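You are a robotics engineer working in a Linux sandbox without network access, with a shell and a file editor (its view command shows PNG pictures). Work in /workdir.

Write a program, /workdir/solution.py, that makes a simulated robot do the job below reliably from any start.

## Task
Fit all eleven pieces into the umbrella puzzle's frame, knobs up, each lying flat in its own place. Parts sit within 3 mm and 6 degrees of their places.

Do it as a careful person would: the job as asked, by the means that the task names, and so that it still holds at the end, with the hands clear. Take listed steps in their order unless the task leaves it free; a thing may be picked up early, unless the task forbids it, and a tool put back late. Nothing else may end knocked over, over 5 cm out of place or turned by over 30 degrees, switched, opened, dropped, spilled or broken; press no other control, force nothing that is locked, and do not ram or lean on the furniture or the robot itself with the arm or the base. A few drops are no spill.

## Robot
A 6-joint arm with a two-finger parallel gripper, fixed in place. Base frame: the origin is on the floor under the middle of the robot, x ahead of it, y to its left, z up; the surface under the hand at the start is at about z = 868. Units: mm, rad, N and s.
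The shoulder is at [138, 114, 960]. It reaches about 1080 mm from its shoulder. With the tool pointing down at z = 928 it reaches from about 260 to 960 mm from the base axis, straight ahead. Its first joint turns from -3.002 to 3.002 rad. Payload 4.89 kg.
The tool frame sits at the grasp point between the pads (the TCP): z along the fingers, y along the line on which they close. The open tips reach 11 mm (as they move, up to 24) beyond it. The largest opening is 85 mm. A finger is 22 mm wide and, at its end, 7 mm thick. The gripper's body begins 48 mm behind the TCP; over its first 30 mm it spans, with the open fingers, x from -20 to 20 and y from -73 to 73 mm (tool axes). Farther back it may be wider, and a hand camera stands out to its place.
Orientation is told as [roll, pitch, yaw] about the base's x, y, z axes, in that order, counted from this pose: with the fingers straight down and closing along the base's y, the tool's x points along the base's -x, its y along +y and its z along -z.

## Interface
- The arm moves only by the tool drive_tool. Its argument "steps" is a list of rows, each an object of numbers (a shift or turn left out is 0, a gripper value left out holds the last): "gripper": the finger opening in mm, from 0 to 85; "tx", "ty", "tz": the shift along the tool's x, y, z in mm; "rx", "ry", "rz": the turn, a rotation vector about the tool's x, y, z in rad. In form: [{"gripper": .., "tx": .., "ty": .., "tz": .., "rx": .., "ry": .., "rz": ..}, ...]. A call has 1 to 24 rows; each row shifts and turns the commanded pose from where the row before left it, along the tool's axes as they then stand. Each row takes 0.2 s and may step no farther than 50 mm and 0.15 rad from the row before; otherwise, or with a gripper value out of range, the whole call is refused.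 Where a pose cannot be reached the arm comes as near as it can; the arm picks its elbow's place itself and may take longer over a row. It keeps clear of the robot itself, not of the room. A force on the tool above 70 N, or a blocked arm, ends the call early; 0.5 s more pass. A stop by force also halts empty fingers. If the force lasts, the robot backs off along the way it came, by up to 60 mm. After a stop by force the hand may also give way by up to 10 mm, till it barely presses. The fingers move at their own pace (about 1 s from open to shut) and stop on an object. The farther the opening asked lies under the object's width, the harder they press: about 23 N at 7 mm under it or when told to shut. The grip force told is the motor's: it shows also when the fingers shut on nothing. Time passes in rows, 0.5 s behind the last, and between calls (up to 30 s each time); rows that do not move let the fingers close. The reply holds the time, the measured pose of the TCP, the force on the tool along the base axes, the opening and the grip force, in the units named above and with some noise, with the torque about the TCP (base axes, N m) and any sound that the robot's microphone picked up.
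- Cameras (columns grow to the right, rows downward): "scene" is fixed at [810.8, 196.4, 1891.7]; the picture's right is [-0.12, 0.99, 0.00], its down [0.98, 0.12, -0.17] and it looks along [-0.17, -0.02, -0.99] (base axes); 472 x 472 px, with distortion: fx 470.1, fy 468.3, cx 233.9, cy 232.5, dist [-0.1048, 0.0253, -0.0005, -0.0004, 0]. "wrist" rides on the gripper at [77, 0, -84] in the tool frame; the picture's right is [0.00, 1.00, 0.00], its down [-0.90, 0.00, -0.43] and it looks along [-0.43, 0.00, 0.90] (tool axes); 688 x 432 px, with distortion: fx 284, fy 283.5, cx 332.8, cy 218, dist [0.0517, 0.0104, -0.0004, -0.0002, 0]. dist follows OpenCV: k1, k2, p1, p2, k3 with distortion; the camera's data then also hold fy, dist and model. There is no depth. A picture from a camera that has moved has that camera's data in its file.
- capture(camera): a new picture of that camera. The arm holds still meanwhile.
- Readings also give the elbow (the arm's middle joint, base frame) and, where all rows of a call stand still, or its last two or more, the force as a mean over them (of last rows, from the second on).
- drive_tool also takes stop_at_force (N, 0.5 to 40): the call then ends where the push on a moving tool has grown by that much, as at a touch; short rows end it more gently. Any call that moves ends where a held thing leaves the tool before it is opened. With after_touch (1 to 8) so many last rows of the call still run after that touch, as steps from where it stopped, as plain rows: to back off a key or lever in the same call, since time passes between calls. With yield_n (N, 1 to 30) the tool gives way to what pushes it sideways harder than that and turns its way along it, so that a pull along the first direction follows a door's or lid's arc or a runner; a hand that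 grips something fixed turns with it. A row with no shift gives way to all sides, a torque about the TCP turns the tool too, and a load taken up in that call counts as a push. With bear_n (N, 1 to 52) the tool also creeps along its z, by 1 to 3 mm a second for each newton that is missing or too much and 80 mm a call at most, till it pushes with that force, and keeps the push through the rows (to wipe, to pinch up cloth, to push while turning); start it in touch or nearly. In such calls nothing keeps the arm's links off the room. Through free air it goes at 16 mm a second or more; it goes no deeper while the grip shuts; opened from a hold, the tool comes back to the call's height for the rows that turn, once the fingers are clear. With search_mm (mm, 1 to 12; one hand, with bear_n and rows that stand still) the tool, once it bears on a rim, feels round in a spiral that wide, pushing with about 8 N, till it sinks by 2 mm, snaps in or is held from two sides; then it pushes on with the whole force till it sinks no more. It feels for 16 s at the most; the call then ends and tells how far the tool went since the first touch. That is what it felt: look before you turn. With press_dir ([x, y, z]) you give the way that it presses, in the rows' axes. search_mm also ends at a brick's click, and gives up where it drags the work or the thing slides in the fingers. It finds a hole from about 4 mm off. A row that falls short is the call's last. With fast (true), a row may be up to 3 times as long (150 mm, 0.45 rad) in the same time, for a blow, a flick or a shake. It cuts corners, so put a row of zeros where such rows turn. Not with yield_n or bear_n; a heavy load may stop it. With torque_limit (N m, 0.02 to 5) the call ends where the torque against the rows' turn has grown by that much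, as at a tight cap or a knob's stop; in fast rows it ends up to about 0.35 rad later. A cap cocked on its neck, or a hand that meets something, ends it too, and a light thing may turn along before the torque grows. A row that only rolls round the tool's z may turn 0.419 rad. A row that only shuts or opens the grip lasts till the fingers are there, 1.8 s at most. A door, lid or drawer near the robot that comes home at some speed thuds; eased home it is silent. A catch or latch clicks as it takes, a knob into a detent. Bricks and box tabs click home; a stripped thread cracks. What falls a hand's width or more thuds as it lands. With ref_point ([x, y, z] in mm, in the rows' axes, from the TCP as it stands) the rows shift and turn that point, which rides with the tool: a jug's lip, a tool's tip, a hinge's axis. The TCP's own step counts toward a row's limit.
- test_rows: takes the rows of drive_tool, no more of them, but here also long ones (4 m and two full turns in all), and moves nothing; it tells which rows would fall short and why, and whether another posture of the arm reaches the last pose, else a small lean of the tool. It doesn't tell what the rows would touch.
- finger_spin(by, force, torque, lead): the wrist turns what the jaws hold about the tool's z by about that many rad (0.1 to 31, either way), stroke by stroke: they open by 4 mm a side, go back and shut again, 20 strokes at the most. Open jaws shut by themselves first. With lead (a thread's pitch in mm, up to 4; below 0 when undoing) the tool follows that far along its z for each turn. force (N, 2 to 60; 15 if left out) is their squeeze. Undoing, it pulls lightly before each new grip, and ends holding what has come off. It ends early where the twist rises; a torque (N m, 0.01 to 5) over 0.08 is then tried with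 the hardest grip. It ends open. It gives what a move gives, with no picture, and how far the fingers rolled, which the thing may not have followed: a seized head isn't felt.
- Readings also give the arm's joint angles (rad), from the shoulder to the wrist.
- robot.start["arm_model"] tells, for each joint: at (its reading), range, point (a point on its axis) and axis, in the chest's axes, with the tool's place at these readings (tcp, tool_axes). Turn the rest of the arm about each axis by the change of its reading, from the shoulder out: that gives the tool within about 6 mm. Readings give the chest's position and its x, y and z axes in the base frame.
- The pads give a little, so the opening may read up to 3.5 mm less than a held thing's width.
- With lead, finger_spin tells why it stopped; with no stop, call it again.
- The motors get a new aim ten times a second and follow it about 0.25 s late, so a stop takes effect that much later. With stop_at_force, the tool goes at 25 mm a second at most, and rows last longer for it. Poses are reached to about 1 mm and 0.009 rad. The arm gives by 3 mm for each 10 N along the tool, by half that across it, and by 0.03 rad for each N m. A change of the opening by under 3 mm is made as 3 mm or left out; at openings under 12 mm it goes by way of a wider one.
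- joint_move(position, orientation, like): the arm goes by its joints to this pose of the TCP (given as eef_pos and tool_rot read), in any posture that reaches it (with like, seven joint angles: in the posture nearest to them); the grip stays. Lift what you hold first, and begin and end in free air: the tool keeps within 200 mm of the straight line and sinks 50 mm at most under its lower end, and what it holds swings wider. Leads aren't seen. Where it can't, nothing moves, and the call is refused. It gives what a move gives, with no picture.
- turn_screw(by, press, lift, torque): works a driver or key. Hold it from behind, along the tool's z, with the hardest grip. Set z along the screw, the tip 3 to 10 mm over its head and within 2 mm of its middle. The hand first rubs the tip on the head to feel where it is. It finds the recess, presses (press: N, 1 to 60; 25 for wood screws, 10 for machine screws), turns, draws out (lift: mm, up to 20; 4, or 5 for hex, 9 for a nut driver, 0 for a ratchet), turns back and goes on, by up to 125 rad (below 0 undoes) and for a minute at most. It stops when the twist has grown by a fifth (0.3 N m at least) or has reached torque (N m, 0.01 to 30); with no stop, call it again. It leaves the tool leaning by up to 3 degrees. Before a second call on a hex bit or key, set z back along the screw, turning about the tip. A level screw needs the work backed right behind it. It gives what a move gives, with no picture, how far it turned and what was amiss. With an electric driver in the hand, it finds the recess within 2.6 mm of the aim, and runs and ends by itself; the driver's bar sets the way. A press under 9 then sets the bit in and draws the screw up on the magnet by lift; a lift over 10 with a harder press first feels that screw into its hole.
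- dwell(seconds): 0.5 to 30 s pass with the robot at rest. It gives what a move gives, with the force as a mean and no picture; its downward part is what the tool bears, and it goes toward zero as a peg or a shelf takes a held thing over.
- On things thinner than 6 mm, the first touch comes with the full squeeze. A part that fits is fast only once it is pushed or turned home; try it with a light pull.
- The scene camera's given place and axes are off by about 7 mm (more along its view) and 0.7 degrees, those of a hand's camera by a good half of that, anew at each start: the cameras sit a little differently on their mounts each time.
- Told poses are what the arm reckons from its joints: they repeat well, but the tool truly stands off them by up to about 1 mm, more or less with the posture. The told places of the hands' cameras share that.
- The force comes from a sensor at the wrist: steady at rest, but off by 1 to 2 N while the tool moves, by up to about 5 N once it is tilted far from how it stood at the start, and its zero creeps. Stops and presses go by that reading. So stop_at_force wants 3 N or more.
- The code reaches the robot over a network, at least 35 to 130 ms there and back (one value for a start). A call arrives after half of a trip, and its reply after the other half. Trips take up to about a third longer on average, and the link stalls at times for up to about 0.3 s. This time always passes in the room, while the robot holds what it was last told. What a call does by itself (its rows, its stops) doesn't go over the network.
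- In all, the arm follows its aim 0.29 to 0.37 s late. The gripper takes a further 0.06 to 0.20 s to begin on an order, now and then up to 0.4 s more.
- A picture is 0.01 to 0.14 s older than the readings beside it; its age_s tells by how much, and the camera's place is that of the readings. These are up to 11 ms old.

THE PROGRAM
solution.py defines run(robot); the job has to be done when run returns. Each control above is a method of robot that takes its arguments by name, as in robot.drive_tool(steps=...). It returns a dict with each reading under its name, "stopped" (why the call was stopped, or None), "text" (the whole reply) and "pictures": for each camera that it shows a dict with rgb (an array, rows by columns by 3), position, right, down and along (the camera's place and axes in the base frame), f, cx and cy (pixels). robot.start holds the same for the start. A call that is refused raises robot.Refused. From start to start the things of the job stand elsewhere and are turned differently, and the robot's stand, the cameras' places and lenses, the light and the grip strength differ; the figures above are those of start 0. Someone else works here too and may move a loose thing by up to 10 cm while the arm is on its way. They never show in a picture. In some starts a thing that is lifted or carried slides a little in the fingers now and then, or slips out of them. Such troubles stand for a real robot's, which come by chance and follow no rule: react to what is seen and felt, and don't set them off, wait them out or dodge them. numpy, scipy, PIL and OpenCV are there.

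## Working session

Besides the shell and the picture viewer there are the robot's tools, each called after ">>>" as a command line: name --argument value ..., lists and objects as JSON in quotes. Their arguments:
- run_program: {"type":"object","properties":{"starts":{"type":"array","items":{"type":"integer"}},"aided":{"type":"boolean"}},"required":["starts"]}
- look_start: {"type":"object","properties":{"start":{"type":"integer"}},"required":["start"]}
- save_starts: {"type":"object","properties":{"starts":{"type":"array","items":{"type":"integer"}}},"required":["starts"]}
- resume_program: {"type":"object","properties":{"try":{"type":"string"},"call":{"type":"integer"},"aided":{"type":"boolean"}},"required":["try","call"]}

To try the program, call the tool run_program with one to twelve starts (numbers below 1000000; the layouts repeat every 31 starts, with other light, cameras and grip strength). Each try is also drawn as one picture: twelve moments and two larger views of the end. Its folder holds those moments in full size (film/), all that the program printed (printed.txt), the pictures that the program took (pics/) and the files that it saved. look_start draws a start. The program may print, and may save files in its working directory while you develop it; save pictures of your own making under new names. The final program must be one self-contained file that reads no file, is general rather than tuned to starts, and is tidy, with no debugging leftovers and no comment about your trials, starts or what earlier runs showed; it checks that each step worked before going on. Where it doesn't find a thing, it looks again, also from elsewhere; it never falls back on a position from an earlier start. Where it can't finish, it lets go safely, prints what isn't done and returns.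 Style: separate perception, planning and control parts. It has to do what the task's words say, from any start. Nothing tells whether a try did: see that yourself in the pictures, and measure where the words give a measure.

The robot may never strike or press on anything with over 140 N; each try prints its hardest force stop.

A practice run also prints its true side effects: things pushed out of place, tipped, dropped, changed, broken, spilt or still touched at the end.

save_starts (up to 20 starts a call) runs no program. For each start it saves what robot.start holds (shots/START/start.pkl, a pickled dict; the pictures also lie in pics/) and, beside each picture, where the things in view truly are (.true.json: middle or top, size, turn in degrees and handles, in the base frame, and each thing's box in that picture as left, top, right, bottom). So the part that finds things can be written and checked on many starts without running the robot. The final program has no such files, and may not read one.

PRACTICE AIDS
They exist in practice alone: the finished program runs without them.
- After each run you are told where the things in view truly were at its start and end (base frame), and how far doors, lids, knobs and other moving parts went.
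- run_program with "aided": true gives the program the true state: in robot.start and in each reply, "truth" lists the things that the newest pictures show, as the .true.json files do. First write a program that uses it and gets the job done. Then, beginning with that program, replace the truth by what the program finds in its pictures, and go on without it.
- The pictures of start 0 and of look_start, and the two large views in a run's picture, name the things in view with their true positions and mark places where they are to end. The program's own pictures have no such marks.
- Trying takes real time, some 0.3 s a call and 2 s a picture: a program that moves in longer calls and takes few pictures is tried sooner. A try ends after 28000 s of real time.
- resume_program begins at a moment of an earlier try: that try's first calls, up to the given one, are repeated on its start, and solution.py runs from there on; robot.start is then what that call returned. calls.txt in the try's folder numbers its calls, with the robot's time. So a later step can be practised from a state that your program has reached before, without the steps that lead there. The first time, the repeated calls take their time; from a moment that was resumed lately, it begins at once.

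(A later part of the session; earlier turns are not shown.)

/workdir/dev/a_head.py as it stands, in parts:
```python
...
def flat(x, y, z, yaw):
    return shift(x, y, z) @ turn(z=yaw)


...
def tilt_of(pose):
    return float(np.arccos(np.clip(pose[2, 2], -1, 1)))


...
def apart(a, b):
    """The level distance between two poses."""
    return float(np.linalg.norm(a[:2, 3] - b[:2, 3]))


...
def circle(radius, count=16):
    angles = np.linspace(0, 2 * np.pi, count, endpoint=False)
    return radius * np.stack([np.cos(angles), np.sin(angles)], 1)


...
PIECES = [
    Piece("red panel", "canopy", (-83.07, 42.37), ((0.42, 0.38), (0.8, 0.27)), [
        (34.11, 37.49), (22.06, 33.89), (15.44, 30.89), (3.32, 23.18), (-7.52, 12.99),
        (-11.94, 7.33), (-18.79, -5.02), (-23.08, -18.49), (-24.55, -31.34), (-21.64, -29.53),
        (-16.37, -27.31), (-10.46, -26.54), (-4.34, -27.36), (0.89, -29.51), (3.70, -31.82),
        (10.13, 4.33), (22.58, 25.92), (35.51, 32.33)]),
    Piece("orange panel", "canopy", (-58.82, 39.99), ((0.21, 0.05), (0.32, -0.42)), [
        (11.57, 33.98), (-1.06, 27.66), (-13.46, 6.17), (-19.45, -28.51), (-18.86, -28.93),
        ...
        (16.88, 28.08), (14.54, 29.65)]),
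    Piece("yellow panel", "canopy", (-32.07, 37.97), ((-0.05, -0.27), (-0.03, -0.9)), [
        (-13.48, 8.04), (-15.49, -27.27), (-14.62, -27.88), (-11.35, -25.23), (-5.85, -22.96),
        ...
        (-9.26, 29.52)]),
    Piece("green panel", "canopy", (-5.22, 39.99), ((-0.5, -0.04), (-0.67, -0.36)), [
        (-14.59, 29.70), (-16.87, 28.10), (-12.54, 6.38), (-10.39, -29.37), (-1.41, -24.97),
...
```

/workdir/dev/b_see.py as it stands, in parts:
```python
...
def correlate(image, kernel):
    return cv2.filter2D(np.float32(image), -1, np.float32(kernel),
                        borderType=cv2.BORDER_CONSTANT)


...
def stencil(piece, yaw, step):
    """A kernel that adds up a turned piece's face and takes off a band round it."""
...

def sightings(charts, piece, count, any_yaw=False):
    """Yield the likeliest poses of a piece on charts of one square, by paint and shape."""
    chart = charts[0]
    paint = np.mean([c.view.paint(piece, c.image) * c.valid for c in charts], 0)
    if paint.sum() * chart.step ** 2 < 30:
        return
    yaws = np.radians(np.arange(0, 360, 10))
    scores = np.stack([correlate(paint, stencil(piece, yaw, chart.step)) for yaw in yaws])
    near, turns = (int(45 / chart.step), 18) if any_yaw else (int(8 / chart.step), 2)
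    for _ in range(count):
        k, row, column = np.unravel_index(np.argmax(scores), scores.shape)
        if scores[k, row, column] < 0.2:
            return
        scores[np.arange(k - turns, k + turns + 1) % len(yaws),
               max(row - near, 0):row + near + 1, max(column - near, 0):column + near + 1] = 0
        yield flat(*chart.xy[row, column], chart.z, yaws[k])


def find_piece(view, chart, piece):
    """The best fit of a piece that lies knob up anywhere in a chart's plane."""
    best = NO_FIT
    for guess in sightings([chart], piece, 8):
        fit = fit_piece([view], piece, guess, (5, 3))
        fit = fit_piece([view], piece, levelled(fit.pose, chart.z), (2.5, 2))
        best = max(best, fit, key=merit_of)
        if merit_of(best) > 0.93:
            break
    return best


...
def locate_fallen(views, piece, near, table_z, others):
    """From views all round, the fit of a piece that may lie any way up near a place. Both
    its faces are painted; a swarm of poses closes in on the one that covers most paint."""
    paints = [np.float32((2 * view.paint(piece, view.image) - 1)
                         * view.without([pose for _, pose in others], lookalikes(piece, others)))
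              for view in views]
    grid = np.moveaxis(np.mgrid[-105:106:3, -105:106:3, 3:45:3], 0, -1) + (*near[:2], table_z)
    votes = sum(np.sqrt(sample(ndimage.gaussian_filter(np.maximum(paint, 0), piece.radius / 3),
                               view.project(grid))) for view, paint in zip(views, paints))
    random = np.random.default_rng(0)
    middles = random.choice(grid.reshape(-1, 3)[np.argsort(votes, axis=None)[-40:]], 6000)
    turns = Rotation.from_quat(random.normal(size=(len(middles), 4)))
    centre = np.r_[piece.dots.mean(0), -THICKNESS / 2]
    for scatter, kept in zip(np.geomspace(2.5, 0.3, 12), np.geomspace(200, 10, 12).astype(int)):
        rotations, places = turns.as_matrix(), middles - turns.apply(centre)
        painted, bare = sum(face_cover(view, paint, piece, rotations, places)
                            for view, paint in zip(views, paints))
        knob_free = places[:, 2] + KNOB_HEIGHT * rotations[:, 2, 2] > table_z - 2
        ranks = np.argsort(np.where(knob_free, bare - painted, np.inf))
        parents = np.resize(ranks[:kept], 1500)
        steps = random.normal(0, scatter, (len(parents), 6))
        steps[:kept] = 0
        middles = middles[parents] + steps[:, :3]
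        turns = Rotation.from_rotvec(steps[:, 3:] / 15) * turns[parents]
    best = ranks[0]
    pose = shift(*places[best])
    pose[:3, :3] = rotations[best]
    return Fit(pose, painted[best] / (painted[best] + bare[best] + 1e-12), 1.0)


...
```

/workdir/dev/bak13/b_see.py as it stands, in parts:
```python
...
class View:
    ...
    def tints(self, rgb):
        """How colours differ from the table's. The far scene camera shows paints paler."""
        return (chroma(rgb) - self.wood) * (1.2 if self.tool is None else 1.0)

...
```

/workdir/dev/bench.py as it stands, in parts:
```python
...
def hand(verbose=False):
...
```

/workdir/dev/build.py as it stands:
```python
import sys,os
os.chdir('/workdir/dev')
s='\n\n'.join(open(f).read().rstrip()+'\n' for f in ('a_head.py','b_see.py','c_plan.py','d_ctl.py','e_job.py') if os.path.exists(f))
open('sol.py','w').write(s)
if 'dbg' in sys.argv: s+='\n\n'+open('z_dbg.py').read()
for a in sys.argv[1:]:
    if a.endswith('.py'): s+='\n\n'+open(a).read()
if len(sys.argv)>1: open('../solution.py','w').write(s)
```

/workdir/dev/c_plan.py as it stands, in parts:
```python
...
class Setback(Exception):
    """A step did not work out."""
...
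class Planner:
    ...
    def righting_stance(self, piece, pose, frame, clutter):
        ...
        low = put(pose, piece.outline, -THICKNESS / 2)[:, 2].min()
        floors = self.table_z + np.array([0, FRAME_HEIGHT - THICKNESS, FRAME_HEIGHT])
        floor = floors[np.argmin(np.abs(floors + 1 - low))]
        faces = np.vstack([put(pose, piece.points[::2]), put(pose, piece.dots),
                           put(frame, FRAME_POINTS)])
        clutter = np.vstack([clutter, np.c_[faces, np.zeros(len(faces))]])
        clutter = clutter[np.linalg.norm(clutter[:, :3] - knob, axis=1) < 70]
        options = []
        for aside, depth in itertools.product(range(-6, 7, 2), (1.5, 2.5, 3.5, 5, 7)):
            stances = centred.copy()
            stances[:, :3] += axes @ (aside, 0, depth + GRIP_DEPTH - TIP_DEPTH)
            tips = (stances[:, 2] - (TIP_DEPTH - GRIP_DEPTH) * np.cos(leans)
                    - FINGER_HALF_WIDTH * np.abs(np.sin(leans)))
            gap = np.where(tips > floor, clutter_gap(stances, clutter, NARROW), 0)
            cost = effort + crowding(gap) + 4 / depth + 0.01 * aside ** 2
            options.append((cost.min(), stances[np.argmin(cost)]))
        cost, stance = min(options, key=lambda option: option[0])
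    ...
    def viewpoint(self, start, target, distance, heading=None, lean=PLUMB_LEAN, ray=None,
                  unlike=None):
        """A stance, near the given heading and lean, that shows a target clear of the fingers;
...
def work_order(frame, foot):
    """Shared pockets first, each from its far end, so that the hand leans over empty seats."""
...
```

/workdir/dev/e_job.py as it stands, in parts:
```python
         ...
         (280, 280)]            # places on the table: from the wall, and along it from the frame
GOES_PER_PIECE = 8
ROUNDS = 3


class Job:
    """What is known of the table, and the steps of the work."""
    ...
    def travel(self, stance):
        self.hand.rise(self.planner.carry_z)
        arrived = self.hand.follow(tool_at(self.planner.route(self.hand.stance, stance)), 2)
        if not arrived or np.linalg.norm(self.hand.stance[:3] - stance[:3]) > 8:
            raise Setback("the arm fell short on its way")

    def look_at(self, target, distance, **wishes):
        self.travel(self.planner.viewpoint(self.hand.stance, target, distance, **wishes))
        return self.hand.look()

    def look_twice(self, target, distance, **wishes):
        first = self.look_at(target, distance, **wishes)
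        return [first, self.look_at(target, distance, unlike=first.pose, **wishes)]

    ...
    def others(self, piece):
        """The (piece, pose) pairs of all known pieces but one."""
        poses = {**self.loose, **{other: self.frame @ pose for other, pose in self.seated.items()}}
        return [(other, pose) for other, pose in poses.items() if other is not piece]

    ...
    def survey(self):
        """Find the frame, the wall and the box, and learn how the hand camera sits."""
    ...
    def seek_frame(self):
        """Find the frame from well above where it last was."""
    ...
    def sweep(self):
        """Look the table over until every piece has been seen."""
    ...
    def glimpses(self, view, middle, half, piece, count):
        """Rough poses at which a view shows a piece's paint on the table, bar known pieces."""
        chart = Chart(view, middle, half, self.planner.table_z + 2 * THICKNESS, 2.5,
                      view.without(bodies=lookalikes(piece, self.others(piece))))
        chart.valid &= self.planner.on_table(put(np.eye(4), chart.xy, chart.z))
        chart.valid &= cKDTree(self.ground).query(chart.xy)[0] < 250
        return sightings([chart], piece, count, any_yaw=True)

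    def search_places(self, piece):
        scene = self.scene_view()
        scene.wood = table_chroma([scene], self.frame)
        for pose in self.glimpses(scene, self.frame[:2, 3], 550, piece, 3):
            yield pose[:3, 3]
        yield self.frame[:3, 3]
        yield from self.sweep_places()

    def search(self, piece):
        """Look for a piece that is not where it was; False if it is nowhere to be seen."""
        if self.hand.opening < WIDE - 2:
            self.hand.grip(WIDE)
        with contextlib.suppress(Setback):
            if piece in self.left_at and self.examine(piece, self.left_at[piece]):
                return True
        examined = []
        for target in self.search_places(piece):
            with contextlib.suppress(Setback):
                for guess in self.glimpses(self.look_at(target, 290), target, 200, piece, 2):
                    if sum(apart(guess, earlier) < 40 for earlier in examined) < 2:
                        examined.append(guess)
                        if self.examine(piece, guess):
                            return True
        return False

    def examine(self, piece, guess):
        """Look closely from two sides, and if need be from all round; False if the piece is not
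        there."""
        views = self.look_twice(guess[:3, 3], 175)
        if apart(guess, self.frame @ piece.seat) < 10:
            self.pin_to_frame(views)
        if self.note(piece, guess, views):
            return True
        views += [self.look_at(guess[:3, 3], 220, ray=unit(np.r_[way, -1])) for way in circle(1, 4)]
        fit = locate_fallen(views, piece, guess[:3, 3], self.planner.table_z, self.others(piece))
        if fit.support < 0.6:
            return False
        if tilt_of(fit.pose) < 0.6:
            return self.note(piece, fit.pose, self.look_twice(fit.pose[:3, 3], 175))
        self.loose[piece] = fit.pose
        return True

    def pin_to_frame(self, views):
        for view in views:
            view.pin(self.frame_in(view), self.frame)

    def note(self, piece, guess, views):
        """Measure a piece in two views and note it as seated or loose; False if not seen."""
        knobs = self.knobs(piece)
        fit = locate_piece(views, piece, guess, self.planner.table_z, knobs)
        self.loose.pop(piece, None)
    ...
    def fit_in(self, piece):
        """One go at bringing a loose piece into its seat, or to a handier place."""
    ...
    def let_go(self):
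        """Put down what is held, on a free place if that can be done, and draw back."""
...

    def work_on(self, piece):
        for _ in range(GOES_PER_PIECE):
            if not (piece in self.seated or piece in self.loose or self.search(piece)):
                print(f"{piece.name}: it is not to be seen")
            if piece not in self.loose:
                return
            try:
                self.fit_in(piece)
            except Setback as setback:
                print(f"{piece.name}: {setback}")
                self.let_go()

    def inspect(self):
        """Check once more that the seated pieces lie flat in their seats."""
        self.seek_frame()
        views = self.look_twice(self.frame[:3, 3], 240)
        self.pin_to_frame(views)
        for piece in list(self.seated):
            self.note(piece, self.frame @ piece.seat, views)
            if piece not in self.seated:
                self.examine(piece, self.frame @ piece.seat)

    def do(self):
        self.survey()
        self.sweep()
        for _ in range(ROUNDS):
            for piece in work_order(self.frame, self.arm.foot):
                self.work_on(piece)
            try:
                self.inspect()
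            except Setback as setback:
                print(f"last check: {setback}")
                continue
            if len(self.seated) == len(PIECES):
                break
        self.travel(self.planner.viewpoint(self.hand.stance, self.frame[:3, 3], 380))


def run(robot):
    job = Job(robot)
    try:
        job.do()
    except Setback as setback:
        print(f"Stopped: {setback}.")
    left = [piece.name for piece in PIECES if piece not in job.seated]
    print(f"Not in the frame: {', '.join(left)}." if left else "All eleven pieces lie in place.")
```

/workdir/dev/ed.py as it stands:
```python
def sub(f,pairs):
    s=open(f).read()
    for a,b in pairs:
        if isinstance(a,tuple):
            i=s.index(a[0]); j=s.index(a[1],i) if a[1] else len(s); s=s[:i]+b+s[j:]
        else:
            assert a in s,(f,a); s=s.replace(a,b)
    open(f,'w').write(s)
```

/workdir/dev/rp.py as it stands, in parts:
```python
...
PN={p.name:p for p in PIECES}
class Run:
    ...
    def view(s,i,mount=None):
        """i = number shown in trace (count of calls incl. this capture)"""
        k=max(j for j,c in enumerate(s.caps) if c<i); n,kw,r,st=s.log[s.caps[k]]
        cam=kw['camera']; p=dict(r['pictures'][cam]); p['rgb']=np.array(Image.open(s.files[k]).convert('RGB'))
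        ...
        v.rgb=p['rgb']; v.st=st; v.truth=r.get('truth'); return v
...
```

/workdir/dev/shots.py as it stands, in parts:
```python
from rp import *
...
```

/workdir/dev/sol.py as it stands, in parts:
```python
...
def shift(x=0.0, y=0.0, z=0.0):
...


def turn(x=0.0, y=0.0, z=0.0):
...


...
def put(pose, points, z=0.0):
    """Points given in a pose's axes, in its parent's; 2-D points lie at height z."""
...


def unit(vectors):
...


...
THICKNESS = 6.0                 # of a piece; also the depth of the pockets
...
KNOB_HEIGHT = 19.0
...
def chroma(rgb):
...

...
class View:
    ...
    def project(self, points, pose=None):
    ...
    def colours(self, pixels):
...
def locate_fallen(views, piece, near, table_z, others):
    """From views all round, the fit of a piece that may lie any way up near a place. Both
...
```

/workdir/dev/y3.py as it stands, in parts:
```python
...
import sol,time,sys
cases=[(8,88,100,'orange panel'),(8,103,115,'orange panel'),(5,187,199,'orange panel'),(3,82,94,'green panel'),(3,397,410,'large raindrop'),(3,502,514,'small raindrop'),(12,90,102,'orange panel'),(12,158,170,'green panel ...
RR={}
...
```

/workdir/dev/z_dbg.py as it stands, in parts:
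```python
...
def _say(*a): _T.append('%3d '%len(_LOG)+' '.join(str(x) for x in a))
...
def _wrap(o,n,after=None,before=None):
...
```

View /tmp/m.png

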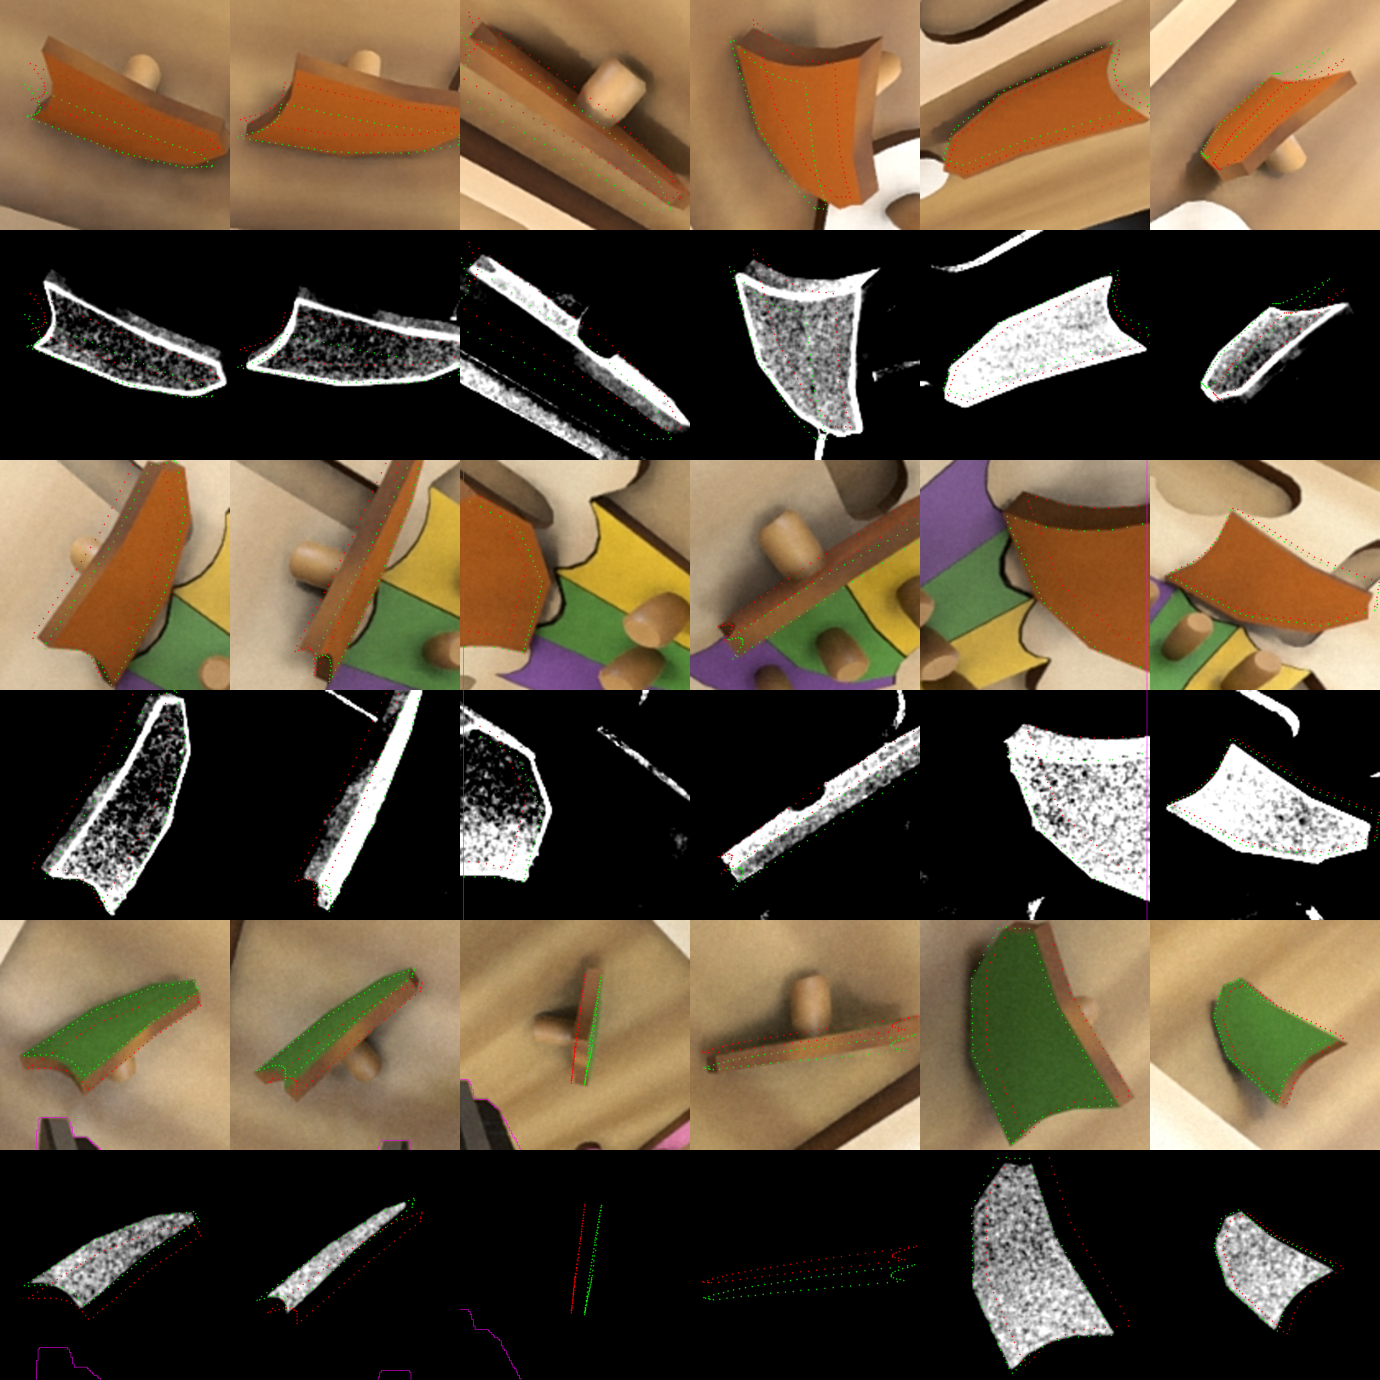

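```bash
cd /workdir/dev; cat col.py; cat > y4.py <<'E'
from rp import *
cases=[(8,88,100,'orange panel',(8,103,115)),(5,187,199,'orange panel',0),(3,82,94,'green panel',0),(3,397,410,'large raindrop',0),(12,90,102,'orange panel',0),(12,158,170,'green panel',0)]
for st,a,b,n,alt in cases:
    R=Run(15,st)
    p=PN[n]; vs=[R.view(i) for i in R.wrist if a<i<=b]; s=vs[-1].st
    tr=[l for l in R.trace if l.split()[:2]==[str(b),'FALLEN']][0]; near=np.array([float(x) for x in tr.split('(')[1].split()[:3]])
    f=locate_fallen([R.view(i) for i in R.wrist if alt[1]<i<=alt[2]] if alt else vs,p,near,s['back'][2,3],[])
    o_=[]
    for v in vs:
        e=put(np.linalg.inv(f.pose),v.pose[:3,3]); 
        if abs(unit(e)[2])<.25: continue
        c=np.median(v.colours(v.project(put(f.pose,p.dots,-6*(e[2]<0)))),0); o_.append('%s%s%s'%('U' if e[2]<0 else 'T',c.round(),chroma(c)-v.wood))
    print(st,n,p.tints.ravel(),*o_)
E
python3 y4.py
```

```text
from shots import *
D=[r for f in glob.glob('/workdir/runs/*/col.pkl') for r in pickle.load(open(f,'rb'))]
im=np.full((1000,1000,3),255,np.uint8); xy=lambda t:(int(500+t[0]*400),int(520-t[1]*400))
cv2.line(im,xy((-1.2,0)),xy((1.2,0)),(0,0,0)); cv2.line(im,xy((0,-1.2)),xy((0,1.2)),(0,0,0))
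class V: tool=1
paint_match=View.paint
for p in PIECES:
    d=[r for r in D if r[2]==p.name]; C=np.array([r[4] for r in d]); V.wood=np.array([r[5] for r in d]); T=chroma(C)-V.wood
    m=paint_match(V(),p,C) if 'paint_match' in globals() else tint_match(p,T)
    print('%-16s'%p.name,len(d),'<.2: %d <.6: %d'%((m<.2).sum(),(m<.6).sum()),'clipped',(C.max(1)>248).sum(),[(d[k][0],d[k][1],int(d[k][3]),*C[k].astype(int).tolist()) for k in np.argsort(m)[:3]])
    for t,c in zip(T,C): cv2.circle(im,xy(t),3 if c.max()>248 else 1,(c*220/c.max()*(.6 if 'cloud' in p.name else 1)).astype(int).tolist(),1)
    cv2.line(im,xy(p.tints[0]),xy(p.tints[1]),(0,0,0),2)
print({r[0]:r[5].round(2).tolist() for r in D}.values().__repr__().replace('0000000','')[:0])
Image.fromarray(im).save('/tmp/m.png')
8 orange panel [ 0.21  0.05  0.32 -0.42] U[146.  73.  22.][ 0.39 -0.54] U[172.  88.  27.][ 0.37 -0.55] U[184.  94.  31.][ 0.37 -0.51] U[173.  89.  32.][ 0.37 -0.46] U[194. 100.  33.][ 0.37 -0.52]
5 orange panel [ 0.21  0.05  0.32 -0.42] U[150.  81.  26.][ 0.35 -0.54] U[149.  87.  34.][ 0.29 -0.38] U[158.  84.  27.][ 0.38 -0.52] U[148.  79.  27.][ 0.37 -0.47] U[166.  90.  32.][ 0.35 -0.46]
3 green panel [-0.5  -0.04 -0.67 -0.36] U[ 68. 108.  41.][-0.6  -0.48] U[ 69. 104.  42.][-0.57 -0.43] U[54. 83. 32.][-0.57 -0.45] U[ 78. 123.  49.][-0.61 -0.46]
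3 large raindrop [-0.45  0.72 -0.8   0.89] U[ 55.  80. 121.][-0.52  0.76] U[ 43.  79. 132.][-0.73  0.85] U[35. 61. 95.][-0.66  0.78]
12 orange panel [ 0.21  0.05  0.32 -0.42] U[170.  96.  41.][ 0.32 -0.32] U[182. 102.  43.][ 0.32 -0.34] U[210. 126.  72.][ 0.26 -0.09] U[215. 121.  51.][ 0.32 -0.36] U[205. 128.  75.][ 0.23 -0.07]
12 green panel [-0.5  -0.04 -0.67 -0.36] U[ 75. 119.  49.][-0.65 -0.37] U[ 84. 138.  57.][-0.69 -0.38] U[ 86. 140.  62.][-0.68 -0.32] U[ 79. 121.  56.][-0.63 -0.27]
```

```bash
cd /workdir/dev; mkdir -p bak15; cp ?_*.py bak15/; python3 col.py | cut -c1-60; cat > /tmp/e.py <<'E'
from ed import sub
sub('a_head.py',[("((0.21, 0.05), (0.32, -0.42))","((0.21, 0.05), (0.36, -0.53))"),
("((-0.5, -0.04), (-0.67, -0.36))","((-0.5, -0.04), (-0.66, -0.43))"),
("((-0.05, -0.27), (-0.03, -0.9))","((-0.05, -0.27), (-0.02, -1.0))"),
("((0.42, 0.38), (0.8, 0.27))","((0.42, 0.38), (0.88, 0.24))")])
sub('b_see.py',[("np.float32((2 * view.paint(piece, view.image) - 1)","np.float32(np.minimum(3 * view.paint(piece, view.image) - 1, 1)"),
(("def sightings(","def find_piece("),'''def sightings(charts, piece, count, rough=False):
    """Yield the likeliest poses of a piece on charts of one square, by paint and shape. Rough
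    ones lie well apart, and need show only a little of its face."""
    chart = charts[0]
    paint = np.mean([c.view.paint(piece, c.image) * c.valid for c in charts], 0)
    if paint.sum() * chart.step ** 2 < 30:
        return
    yaws = np.radians(np.arange(0, 360, 10))
    scores = np.stack([correlate(paint, stencil(piece, yaw, chart.step)) for yaw in yaws])
    spacing, turns, least = (45, 18, 0.1) if rough else (8, 2, 0.2)
    near = int(spacing / chart.step)
    for _ in range(count):
        k, row, column = np.unravel_index(np.argmax(scores), scores.shape)
        if scores[k, row, column] < least:
            return
        scores[np.arange(k - turns, k + turns + 1) % len(yaws),
               max(row - near, 0):row + near + 1, max(column - near, 0):column + near + 1] = 0
        yield flat(*chart.xy[row, column], chart.z, yaws[k])


''')])
sub('c_plan.py',[("range(-6, 7, 2)","range(-8, 9, 2)")])
sub('e_job.py',[
("GOES_PER_PIECE = 8\nROUNDS = 3\n","SLANTS = [unit(np.r_[way, -1]) for way in circle(1, 4)]           # rays from all round\nROUNDS = 3\nGOES_PER_ROUND = 6              # at each piece\n"),
("any_yaw=True","rough=True"),
(("        examined = []\n","    def pin_to_frame"),'''        examined = []
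        for ray, target in itertools.product([None, *SLANTS], self.search_places(piece)):
            with contextlib.suppress(Setback):
                view = self.look_at(target, 290, ray=ray)
                for guess in self.glimpses(view, target, 200, piece, 2):
                    if sum(apart(guess, earlier) < 40 for earlier in examined) < 2:
                        examined.append(guess)
                        if self.examine(piece, guess):
                            return True
        return False

    def examine(self, piece, guess):
        """Look closely at a place; False if the piece is not there."""
        views = self.look_twice(guess[:3, 3], 175)
        if apart(guess, self.frame @ piece.seat) < 10:
            self.pin_to_frame(views)
        return self.note(piece, guess, views) or self.note_fallen(piece, guess, views)

    def note_fallen(self, piece, guess, views):
        """Look at a place from all round, and again at what shows there if that is in doubt."""
        for _ in range(2):
            place = guess[:3, 3]
            views = views + [self.look_at(place, 220, ray=ray) for ray in SLANTS]
            fit = locate_fallen(views, piece, place, self.planner.table_z, self.others(piece))
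            if fit.support < 0.3 or (fit.support > 0.8 and apart(fit.pose, guess) < 50):
                break
            guess = fit.pose
        if fit.support < 0.65:
            return False
        if tilt_of(fit.pose) < 0.6:
            return self.note(piece, fit.pose, self.look_twice(fit.pose[:3, 3], 175))
        self.loose[piece] = fit.pose
        return True

'''),
(("    def work_on(","    def inspect("),'''    def attempt(self, piece):
        """One go at a loose piece; False after a setback."""
        try:
            self.fit_in(piece)
        except Setback as setback:
            print(f"{piece.name}: {setback}")
            self.let_go()
            return False
        return True

'''),
(("    def inspect(",None),'''    def inspect(self):
        """Check that the seated pieces still lie flat in their seats."""
        for distance in (240, 270, 220):
            with contextlib.suppress(Setback):
                self.seek_frame()
                views = self.look_twice(self.frame[:3, 3], distance)
                self.pin_to_frame(views)
                for piece in list(self.seated):
                    self.note(piece, self.frame @ piece.seat, views)
                    if piece not in self.seated:
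                        self.examine(piece, self.frame @ piece.seat)
                return
        raise Setback("the pieces in the frame could not be checked")

    def do(self):
        self.survey()
        self.sweep()
        goes = dict.fromkeys(work_order(self.frame, self.arm.foot), 0)
        while waiting := [piece for piece in goes
                          if piece not in self.seated and goes[piece] < ROUNDS * GOES_PER_ROUND]:
            piece = min(waiting, key=lambda one: goes[one] // GOES_PER_ROUND)
            if piece in self.loose or self.search(piece):
                goes[piece] += 1
                if not self.attempt(piece) or len(self.seated) == len(PIECES):
                    self.inspect()
            else:
                goes[piece] += GOES_PER_ROUND
                print(f"{piece.name}: it is not to be seen")
        self.travel(self.planner.viewpoint(self.hand.stance, self.frame[:3, 3], 380))


def run(robot):
    job = Job(robot)
    try:
        job.do()
    except Setback as setback:
        print(f"Stopped: {setback}.")
    left = [piece.name for piece in PIECES if piece not in job.seated]
    print(f"Not in the frame: {', '.join(left)}." if left else "All eleven pieces lie in place.")
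''')])
E
PYTHONPATH=. python3 /tmp/e.py; python3 build.py; python3 col.py | cut -c1-60; python3 y3.py
```

```text
red panel        758 <.2: 0 <.6: 0 clipped 13 [(1, 32, 267, 
orange panel     845 <.2: 2 <.6: 4 clipped 59 [(1, 43, 229, 
yellow panel     850 <.2: 2 <.6: 4 clipped 121 [(10, 21, 357
green panel      801 <.2: 0 <.6: 0 clipped 0 [(6, 271, 382, 
purple panel     852 <.2: 0 <.6: 0 clipped 0 [(1, 41, 258, 1
handle           678 <.2: 0 <.6: 0 clipped 74 [(3, 27, 351, 
white cloud      750 <.2: 0 <.6: 0 clipped 150 [(1, 126, 296
grey cloud       536 <.2: 0 <.6: 0 clipped 0 [(3, 23, 359, 1
large raindrop   460 <.2: 0 <.6: 0 clipped 0 [(3, 25, 298, 8
medium raindrop  436 <.2: 0 <.6: 0 clipped 0 [(3, 21, 285, 6
small raindrop   333 <.2: 0 <.6: 0 clipped 0 [(13, 39, 244, 

red panel        758 <.2: 0 <.6: 0 clipped 13 [(1, 32, 267, 
orange panel     845 <.2: 2 <.6: 4 clipped 59 [(1, 43, 229, 
yellow panel     850 <.2: 2 <.6: 4 clipped 121 [(10, 21, 357
green panel      801 <.2: 0 <.6: 0 clipped 0 [(6, 271, 382, 
purple panel     852 <.2: 0 <.6: 0 clipped 0 [(1, 41, 258, 1
handle           678 <.2: 0 <.6: 0 clipped 74 [(3, 27, 351, 
white cloud      750 <.2: 0 <.6: 0 clipped 150 [(1, 126, 296
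grey cloud       536 <.2: 0 <.6: 0 clipped 0 [(3, 23, 359, 1
large raindrop   460 <.2: 0 <.6: 0 clipped 0 [(3, 25, 298, 8
medium raindrop  436 <.2: 0 <.6: 0 clipped 0 [(3, 21, 285, 6
small raindrop   333 <.2: 0 <.6: 0 clipped 0 [(13, 39, 244, 

8 orange panel 1.00 [648. 104. 881.] t120 | 1.00 [648. 105. 881.] t120 | 1.00 [648. 105. 882.] t120 | 4.1
8 orange panel 0.99 [648. 104. 882.] t119 | 0.99 [648. 104. 881.] t120 | 1.00 [648. 104. 881.] t119 | 3.8
5 orange panel 0.99 [738.  30. 895.] t119 | 0.99 [738.  30. 896.] t119 | 0.99 [738.  30. 896.] t119 | 3.5
3 green panel 0.93 [815. -46. 880.] t114 | 0.93 [814. -46. 880.] t114 | 0.93 [815. -46. 880.] t114 | 3.7
3 large raindrop 0.83 [791. 261. 878.] t118 | 0.83 [791. 260. 878.] t119 | 0.83 [791. 260. 878.] t118 | 3.7
3 small raindrop 0.00 [ 620. -114.  889.] t38 | 0.83 [ 621. -125.  867.] t48 | 0.69 [ 621. -125.  867.] t49 | 4.2
12 orange panel 0.99 [626. -40. 882.] t136 | 0.99 [626. -40. 882.] t135 | 0.99 [626. -40. 882.] t136 | 3.7
12 green panel 0.95 [852.  11. 896.] t116 | 0.95 [852.  12. 896.] t117 | 0.95 [852.  11. 895.] t116 | 3.9
```

```bash
cd /workdir/dev; cat > /tmp/e.py <<'E'
from ed import sub
sub('b_see.py',[("""        knob_free = places[:, 2] + KNOB_HEIGHT * rotations[:, 2, 2] > table_z - 2
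        ranks = np.argsort(np.where(knob_free, bare - painted, np.inf))
""","""        lowest = places[:, 2] + (rotations[:, 2] @ corners.T).min(1)
        ranks = np.argsort(np.where(lowest > table_z - 3, bare - painted, np.inf))
"""),
("""    centre = np.r_[piece.dots.mean(0), -THICKNESS / 2]
""","""    centre = np.r_[piece.dots.mean(0), -THICKNESS / 2]
    corners = np.vstack([put(np.eye(4), piece.outline), (0, 0, KNOB_HEIGHT)])
""")])
sub('e_job.py',[(("            if piece in self.loose or self.search(piece):","        self.travel(self.planner.viewpoint(self.hand.stance, self.frame[:3, 3], 380))"),
'''            if piece in self.loose or self.search(piece):
                goes[piece] += 1
                worked = piece in self.seated or self.attempt(piece)
                if not worked or len(self.seated) == len(PIECES):
                    self.inspect()
            else:
                goes[piece] += GOES_PER_ROUND
                print(f"{piece.name}: it is not to be seen")
''')])
E
PYTHONPATH=. python3 /tmp/e.py; python3 build.py; python3 y3.py | grep -E "small|large"
cat > x5.py <<'E'
_rng=np.random.default_rng(int(_time.time()))
def _jolt(P,far):
    a=_rng.uniform(0,6.3); d=_rng.uniform(8,far); return shift(d*np.cos(a),d*np.sin(a))@P@turn(z=_rng.uniform(-.5,.5))
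_done=set()
def _corrupt(s,p):
    if p in _done: return
    _done.add(p); u=_rng.random()
    if u<.4: s.loose[p]=_jolt(s.loose[p],100); _say('JOLT',p.name)
    elif u<.65: s.frame=_jolt(s.frame,100); _say('JOLT frame')
_wrap(Job,'attempt',None,_corrupt)
E
python3 build.py dbg x5.py
```

```text
3 large raindrop 0.83 [791. 260. 879.] t119 | 0.83 [791. 260. 878.] t118 | 0.83 [791. 260. 878.] t118 | 3.7
3 small raindrop 0.55 [ 616. -118.  871.] t45 | 0.56 [ 618. -118.  872.] t46 | 0.58 [ 619. -116.  874.] t44 | 3.6
```

>>> run_program --starts '[15,17,18,19]' --aided true

```text
start 15: the program ran to its end; ended at 664 s after 385 calls; force stops 0; side effects: none; picture: runs/016_start15/film.png
truly, at the start (base frame, mm): puzzle frame middle [856.0, 93.0, 875.0], turned 171.0 degrees; canopy piece middle [820.0, -100.0, 880.0], turned 13.0 degrees; canopy piece middle [900.0, 310.0, 880.0], turned 143.0 degrees; canopy piece middle [575.0, 54.0, 880.0], turned -107.0 degrees; canopy piece middle [636.0, 325.0, 880.0], turned -102.0 degrees; canopy piece middle [793.0, 310.0, 880.0], turned 102.0 degrees; handle piece middle [929.0, -131.0, 880.0], turned 56.0 degrees; cloud piece middle [597.0, 173.0, 880.0], turned -103.0 degrees; cloud piece middle [744.0, -195.0, 880.0], turned -123.0 degrees; large raindrop piece middle [660.0, 63.0, 880.0], turned -69.0 degrees; medium raindrop piece middle [672.0, 229.0, 880.0], turned -28.0 degrees; small raindrop piece middle [661.0, -46.0, 880.0], turned -172.0 degrees
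truly, at the end (base frame, mm): puzzle frame middle [856.0, 93.0, 875.0], turned 171.0 degrees; canopy piece middle [926.0, 36.0, 889.0], turned 171.0 degrees; canopy piece middle [909.0, 42.0, 889.0], turned 171.0 degrees; canopy piece middle [882.0, 50.0, 889.0], turned 171.0 degrees; canopy piece middle [853.0, 51.0, 889.0], turned 171.0 degrees; canopy piece middle [836.0, 51.0, 889.0], turned 171.0 degrees; handle piece middle [911.0, 124.0, 889.0], turned 171.0 degrees; cloud piece middle [828.0, 151.0, 889.0], turned 171.0 degrees; cloud piece middle [785.0, 160.0, 889.0], turned 171.0 degrees; large raindrop piece middle [763.0, 56.0, 889.0], turned 171.0 degrees; medium raindrop piece middle [788.0, 111.0, 889.0], turned 171.0 degrees; small raindrop piece middle [947.0, 107.0, 889.0], turned 171.0 degrees
red panel: it is not where it was
orange panel: the frame was not where it had been
yellow panel: the frame was not where it had been
white cloud: it is not where it was
grey cloud: it is not where it was
medium raindrop: it is not where it was
small raindrop: it is not where it was
All eleven pieces lie in place.

start 17: the program ran to its end; ended at 706 s after 409 calls; force stops 0; side effects: none; picture: runs/016_start17/film.png
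truly, at the start (base frame, mm): puzzle frame middle [874.0, 53.0, 875.0], turned 177.0 degrees; canopy piece middle [548.0, -80.0, 880.0], turned -39.0 degrees; canopy piece middle [838.0, 208.0, 880.0], turned -176.0 degrees; canopy piece middle [554.0, 7.0, 880.0], turned 94.0 degrees; canopy piece middle [633.0, 78.0, 880.0], turned 33.0 degrees; canopy piece middle [706.0, 239.0, 880.0], turned 130.0 degrees; handle piece middle [749.0, -192.0, 880.0], turned 145.0 degrees; cloud piece middle [646.0, -56.0, 880.0], turned 4.0 degrees; cloud piece middle [642.0, -164.0, 880.0], turned -24.0 degrees; large raindrop piece middle [547.0, -230.0, 880.0], turned 85.0 degrees; medium raindrop piece middle [579.0, 251.0, 880.0], turned -102.0 degrees; small raindrop piece middle [885.0, -106.0, 880.0], turned 10.0 degrees; first bench drawer middle [656.0, 12.0, 695.0], slid to 0.0 (shut 0.0, open 360.0)
truly, at the end (base frame, mm): puzzle frame middle [874.0, 53.0, 875.0], turned 177.0 degrees; canopy piece middle [949.0, 5.0, 889.0], turned 178.0 degrees; canopy piece middle [932.0, 8.0, 889.0], turned 178.0 degrees; canopy piece middle [903.0, 13.0, 889.0], turned 177.0 degrees; canopy piece middle [876.0, 11.0, 889.0], turned 178.0 degrees; canopy piece middle [858.0, 9.0, 889.0], turned 177.0 degrees; handle piece middle [926.0, 90.0, 889.0], turned 178.0 degrees; cloud piece middle [840.0, 107.0, 889.0], turned 177.0 degrees; cloud piece middle [796.0, 112.0, 889.0], turned 177.0 degrees; large raindrop piece middle [785.0, 6.0, 889.0], turned 178.0 degrees; medium raindrop piece middle [802.0, 64.0, 889.0], turned 178.0 degrees; small raindrop piece middle [963.0, 77.0, 889.0], turned 179.0 degrees
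truly, parts that move: first bench drawer slides from 0 (shut) to 360 (open) mm: 0 at the start, 0 to 0 on the way, 0 at the end; second bench drawer slides from 0 (shut) to 360 (open) mm: 0 at the start, 0 to 0 on the way, 0 at the end
red panel: it is not where it was
yellow panel: the frame was not where it had been
green panel: the frame was not where it had been
white cloud: the frame was not where it had been
grey cloud: the frame was not where it had been
large raindrop: it is not where it was
small raindrop: it is not where it was
All eleven pieces lie in place.

start 18: the program ran to its end; ended at 694 s after 416 calls; force stops 0; side effects: none; picture: runs/016_start18/film.png
truly, at the start (base frame, mm): puzzle frame middle [763.0, 306.0, 875.0], turned -6.0 degrees; canopy piece middle [642.0, 10.0, 880.0], turned -123.0 degrees; canopy piece middle [814.0, 507.0, 880.0], turned -7.0 degrees; canopy piece middle [555.0, 95.0, 880.0], turned 96.0 degrees; canopy piece middle [570.0, 464.0, 880.0], turned 68.0 degrees; canopy piece middle [705.0, 472.0, 880.0], turned 112.0 degrees; handle piece middle [869.0, 125.0, 880.0], turned -32.0 degrees; cloud piece middle [592.0, 561.0, 880.0], turned -5.0 degrees; cloud piece middle [772.0, 54.0, 880.0], turned -2.0 degrees; large raindrop piece middle [512.0, 355.0, 880.0], turned 23.0 degrees; medium raindrop piece middle [463.0, 481.0, 880.0], turned 115.0 degrees; small raindrop piece middle [483.0, 66.0, 880.0], turned 9.0 degrees
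truly, at the end (base frame, mm): puzzle frame middle [763.0, 306.0, 875.0], turned -6.0 degrees; canopy piece middle [691.0, 359.0, 889.0], turned -6.0 degrees; canopy piece middle [707.0, 354.0, 889.0], turned -7.0 degrees; canopy piece middle [736.0, 347.0, 889.0], turned -5.0 degrees; canopy piece middle [764.0, 349.0, 889.0], turned -6.0 degrees; canopy piece middle [782.0, 349.0, 889.0], turned -7.0 degrees; handle piece middle [710.0, 272.0, 889.0], turned -5.0 degrees; cloud piece middle [795.0, 250.0, 889.0], turned -7.0 degrees; cloud piece middle [839.0, 242.0, 889.0], turned -6.0 degrees; large raindrop piece middle [854.0, 347.0, 889.0], turned -6.0 degrees; medium raindrop piece middle [833.0, 291.0, 889.0], turned -6.0 degrees; small raindrop piece middle [673.0, 287.0, 889.0], turned -6.0 degrees
truly, parts that move: first bench drawer slides from 0 (shut) to 360 (open) mm: 0 at the start, 0 to 0 on the way, 0 at the end
green panel: it is not where it was
yellow panel: it is not where it was
handle: the frame was not where it had been
grey cloud: it is not where it was
white cloud: it is not where it was
large raindrop: it is not where it was
medium raindrop: it is not where it was
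All eleven pieces lie in place.

start 19: the program ran to its end; ended at 661 s after 379 calls; force stops 0; side effects: none; picture: runs/016_start19/film.png
truly, at the start (base frame, mm): puzzle frame middle [725.0, 148.0, 875.0], turned -87.0 degrees; canopy piece middle [715.0, -58.0, 880.0], turned -92.0 degrees; canopy piece middle [838.0, 368.0, 880.0], turned -118.0 degrees; canopy piece middle [536.0, 91.0, 880.0], turned 65.0 degrees; canopy piece middle [620.0, 405.0, 880.0], turned 44.0 degrees; canopy piece middle [750.0, 373.0, 880.0], turned -7.0 degrees; handle piece middle [878.0, -74.0, 880.0], turned -125.0 degrees; cloud piece middle [561.0, 257.0, 880.0], turned -74.0 degrees; cloud piece middle [546.0, -1.0, 880.0], turned 41.0 degrees; large raindrop piece middle [563.0, -82.0, 880.0], turned 148.0 degrees; medium raindrop piece middle [926.0, 168.0, 880.0], turned -37.0 degrees; small raindrop piece middle [776.0, -159.0, 880.0], turned 34.0 degrees; open cardboard box middle [767.0, -422.0, 988.0], turned -87.0 degrees
truly, at the end (base frame, mm): puzzle frame middle [725.0, 148.0, 875.0], turned -87.0 degrees; canopy piece middle [767.0, 228.0, 889.0], turned -87.0 degrees; canopy piece middle [765.0, 210.0, 889.0], turned -87.0 degrees; canopy piece middle [762.0, 182.0, 889.0], turned -87.0 degrees; canopy piece middle [767.0, 154.0, 889.0], turned -87.0 degrees; canopy piece middle [771.0, 137.0, 889.0], turned -87.0 degrees; handle piece middle [684.0, 196.0, 889.0], turned -87.0 degrees; cloud piece middle [675.0, 109.0, 889.0], turned -88.0 degrees; cloud piece middle [675.0, 64.0, 889.0], turned -88.0 degrees; large raindrop piece middle [780.0, 65.0, 889.0], turned -87.0 degrees; medium raindrop piece middle [722.0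, 76.0, 889.0], turned -88.0 degrees; small raindrop piece middle [693.0, 234.0, 889.0], turned -88.0 degrees
truly, parts that move: first bench drawer slides from 0 (shut) to 360 (open) mm: 0 at the start, 0 to 0 on the way, 0 at the end; second bench drawer slides from 0 (shut) to 360 (open) mm: 0 at the start, 0 to 0 on the way, 0 at the end
orange panel: it is not where it was
yellow panel: it is not where it was
handle: the frame was not where it had been
white cloud: it is not where it was
grey cloud: it is not where it was
large raindrop: it is not where it was
medium raindrop: it is not where it was
All eleven pieces lie in place.
```

```bash
cd /workdir/dev; python3 build.py dbg; python3 st.py 16
```

```text
016_start15 box 0.95 0.98 |  red:!notS red:4 ora:!wasD ora:1 yel:!wasD yel:1 gre:0 pur:2 han:1 whi:!notS whi:3 gre:!notS gre:1 lar:0 med:!notS med:2 sma:!notS sma:3 | 385
016_start17 box 0.73 0.73 |  red:!notS red:2 ora:0 yel:!wasD yel:1 gre:!wasD gre:1 pur:1 han:1 whi:!wasD whi:2 gre:!wasD gre:0 lar:!notS lar:7 med:0 sma:!notS sma:5 | 409
016_start18 box 0.85 0.85 |  pur:2 gre:!notS gre:0 yel:!notS yel:2 ora:0 red:2 han:!wasD han:5 gre:!notS gre:5 whi:!notS whi:0 lar:!notS lar:1 med:!notS med:1 sma:1 | 416
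016_start19 box 0.93 0.95 |  red:2 ora:!notS ora:0 yel:!notS yel:0 gre:1 pur:1 han:!wasD han:3 whi:!notS whi:2 gre:!notS gre:0 lar:!notS lar:3 med:!notS med:0 sma:0 | 379
```

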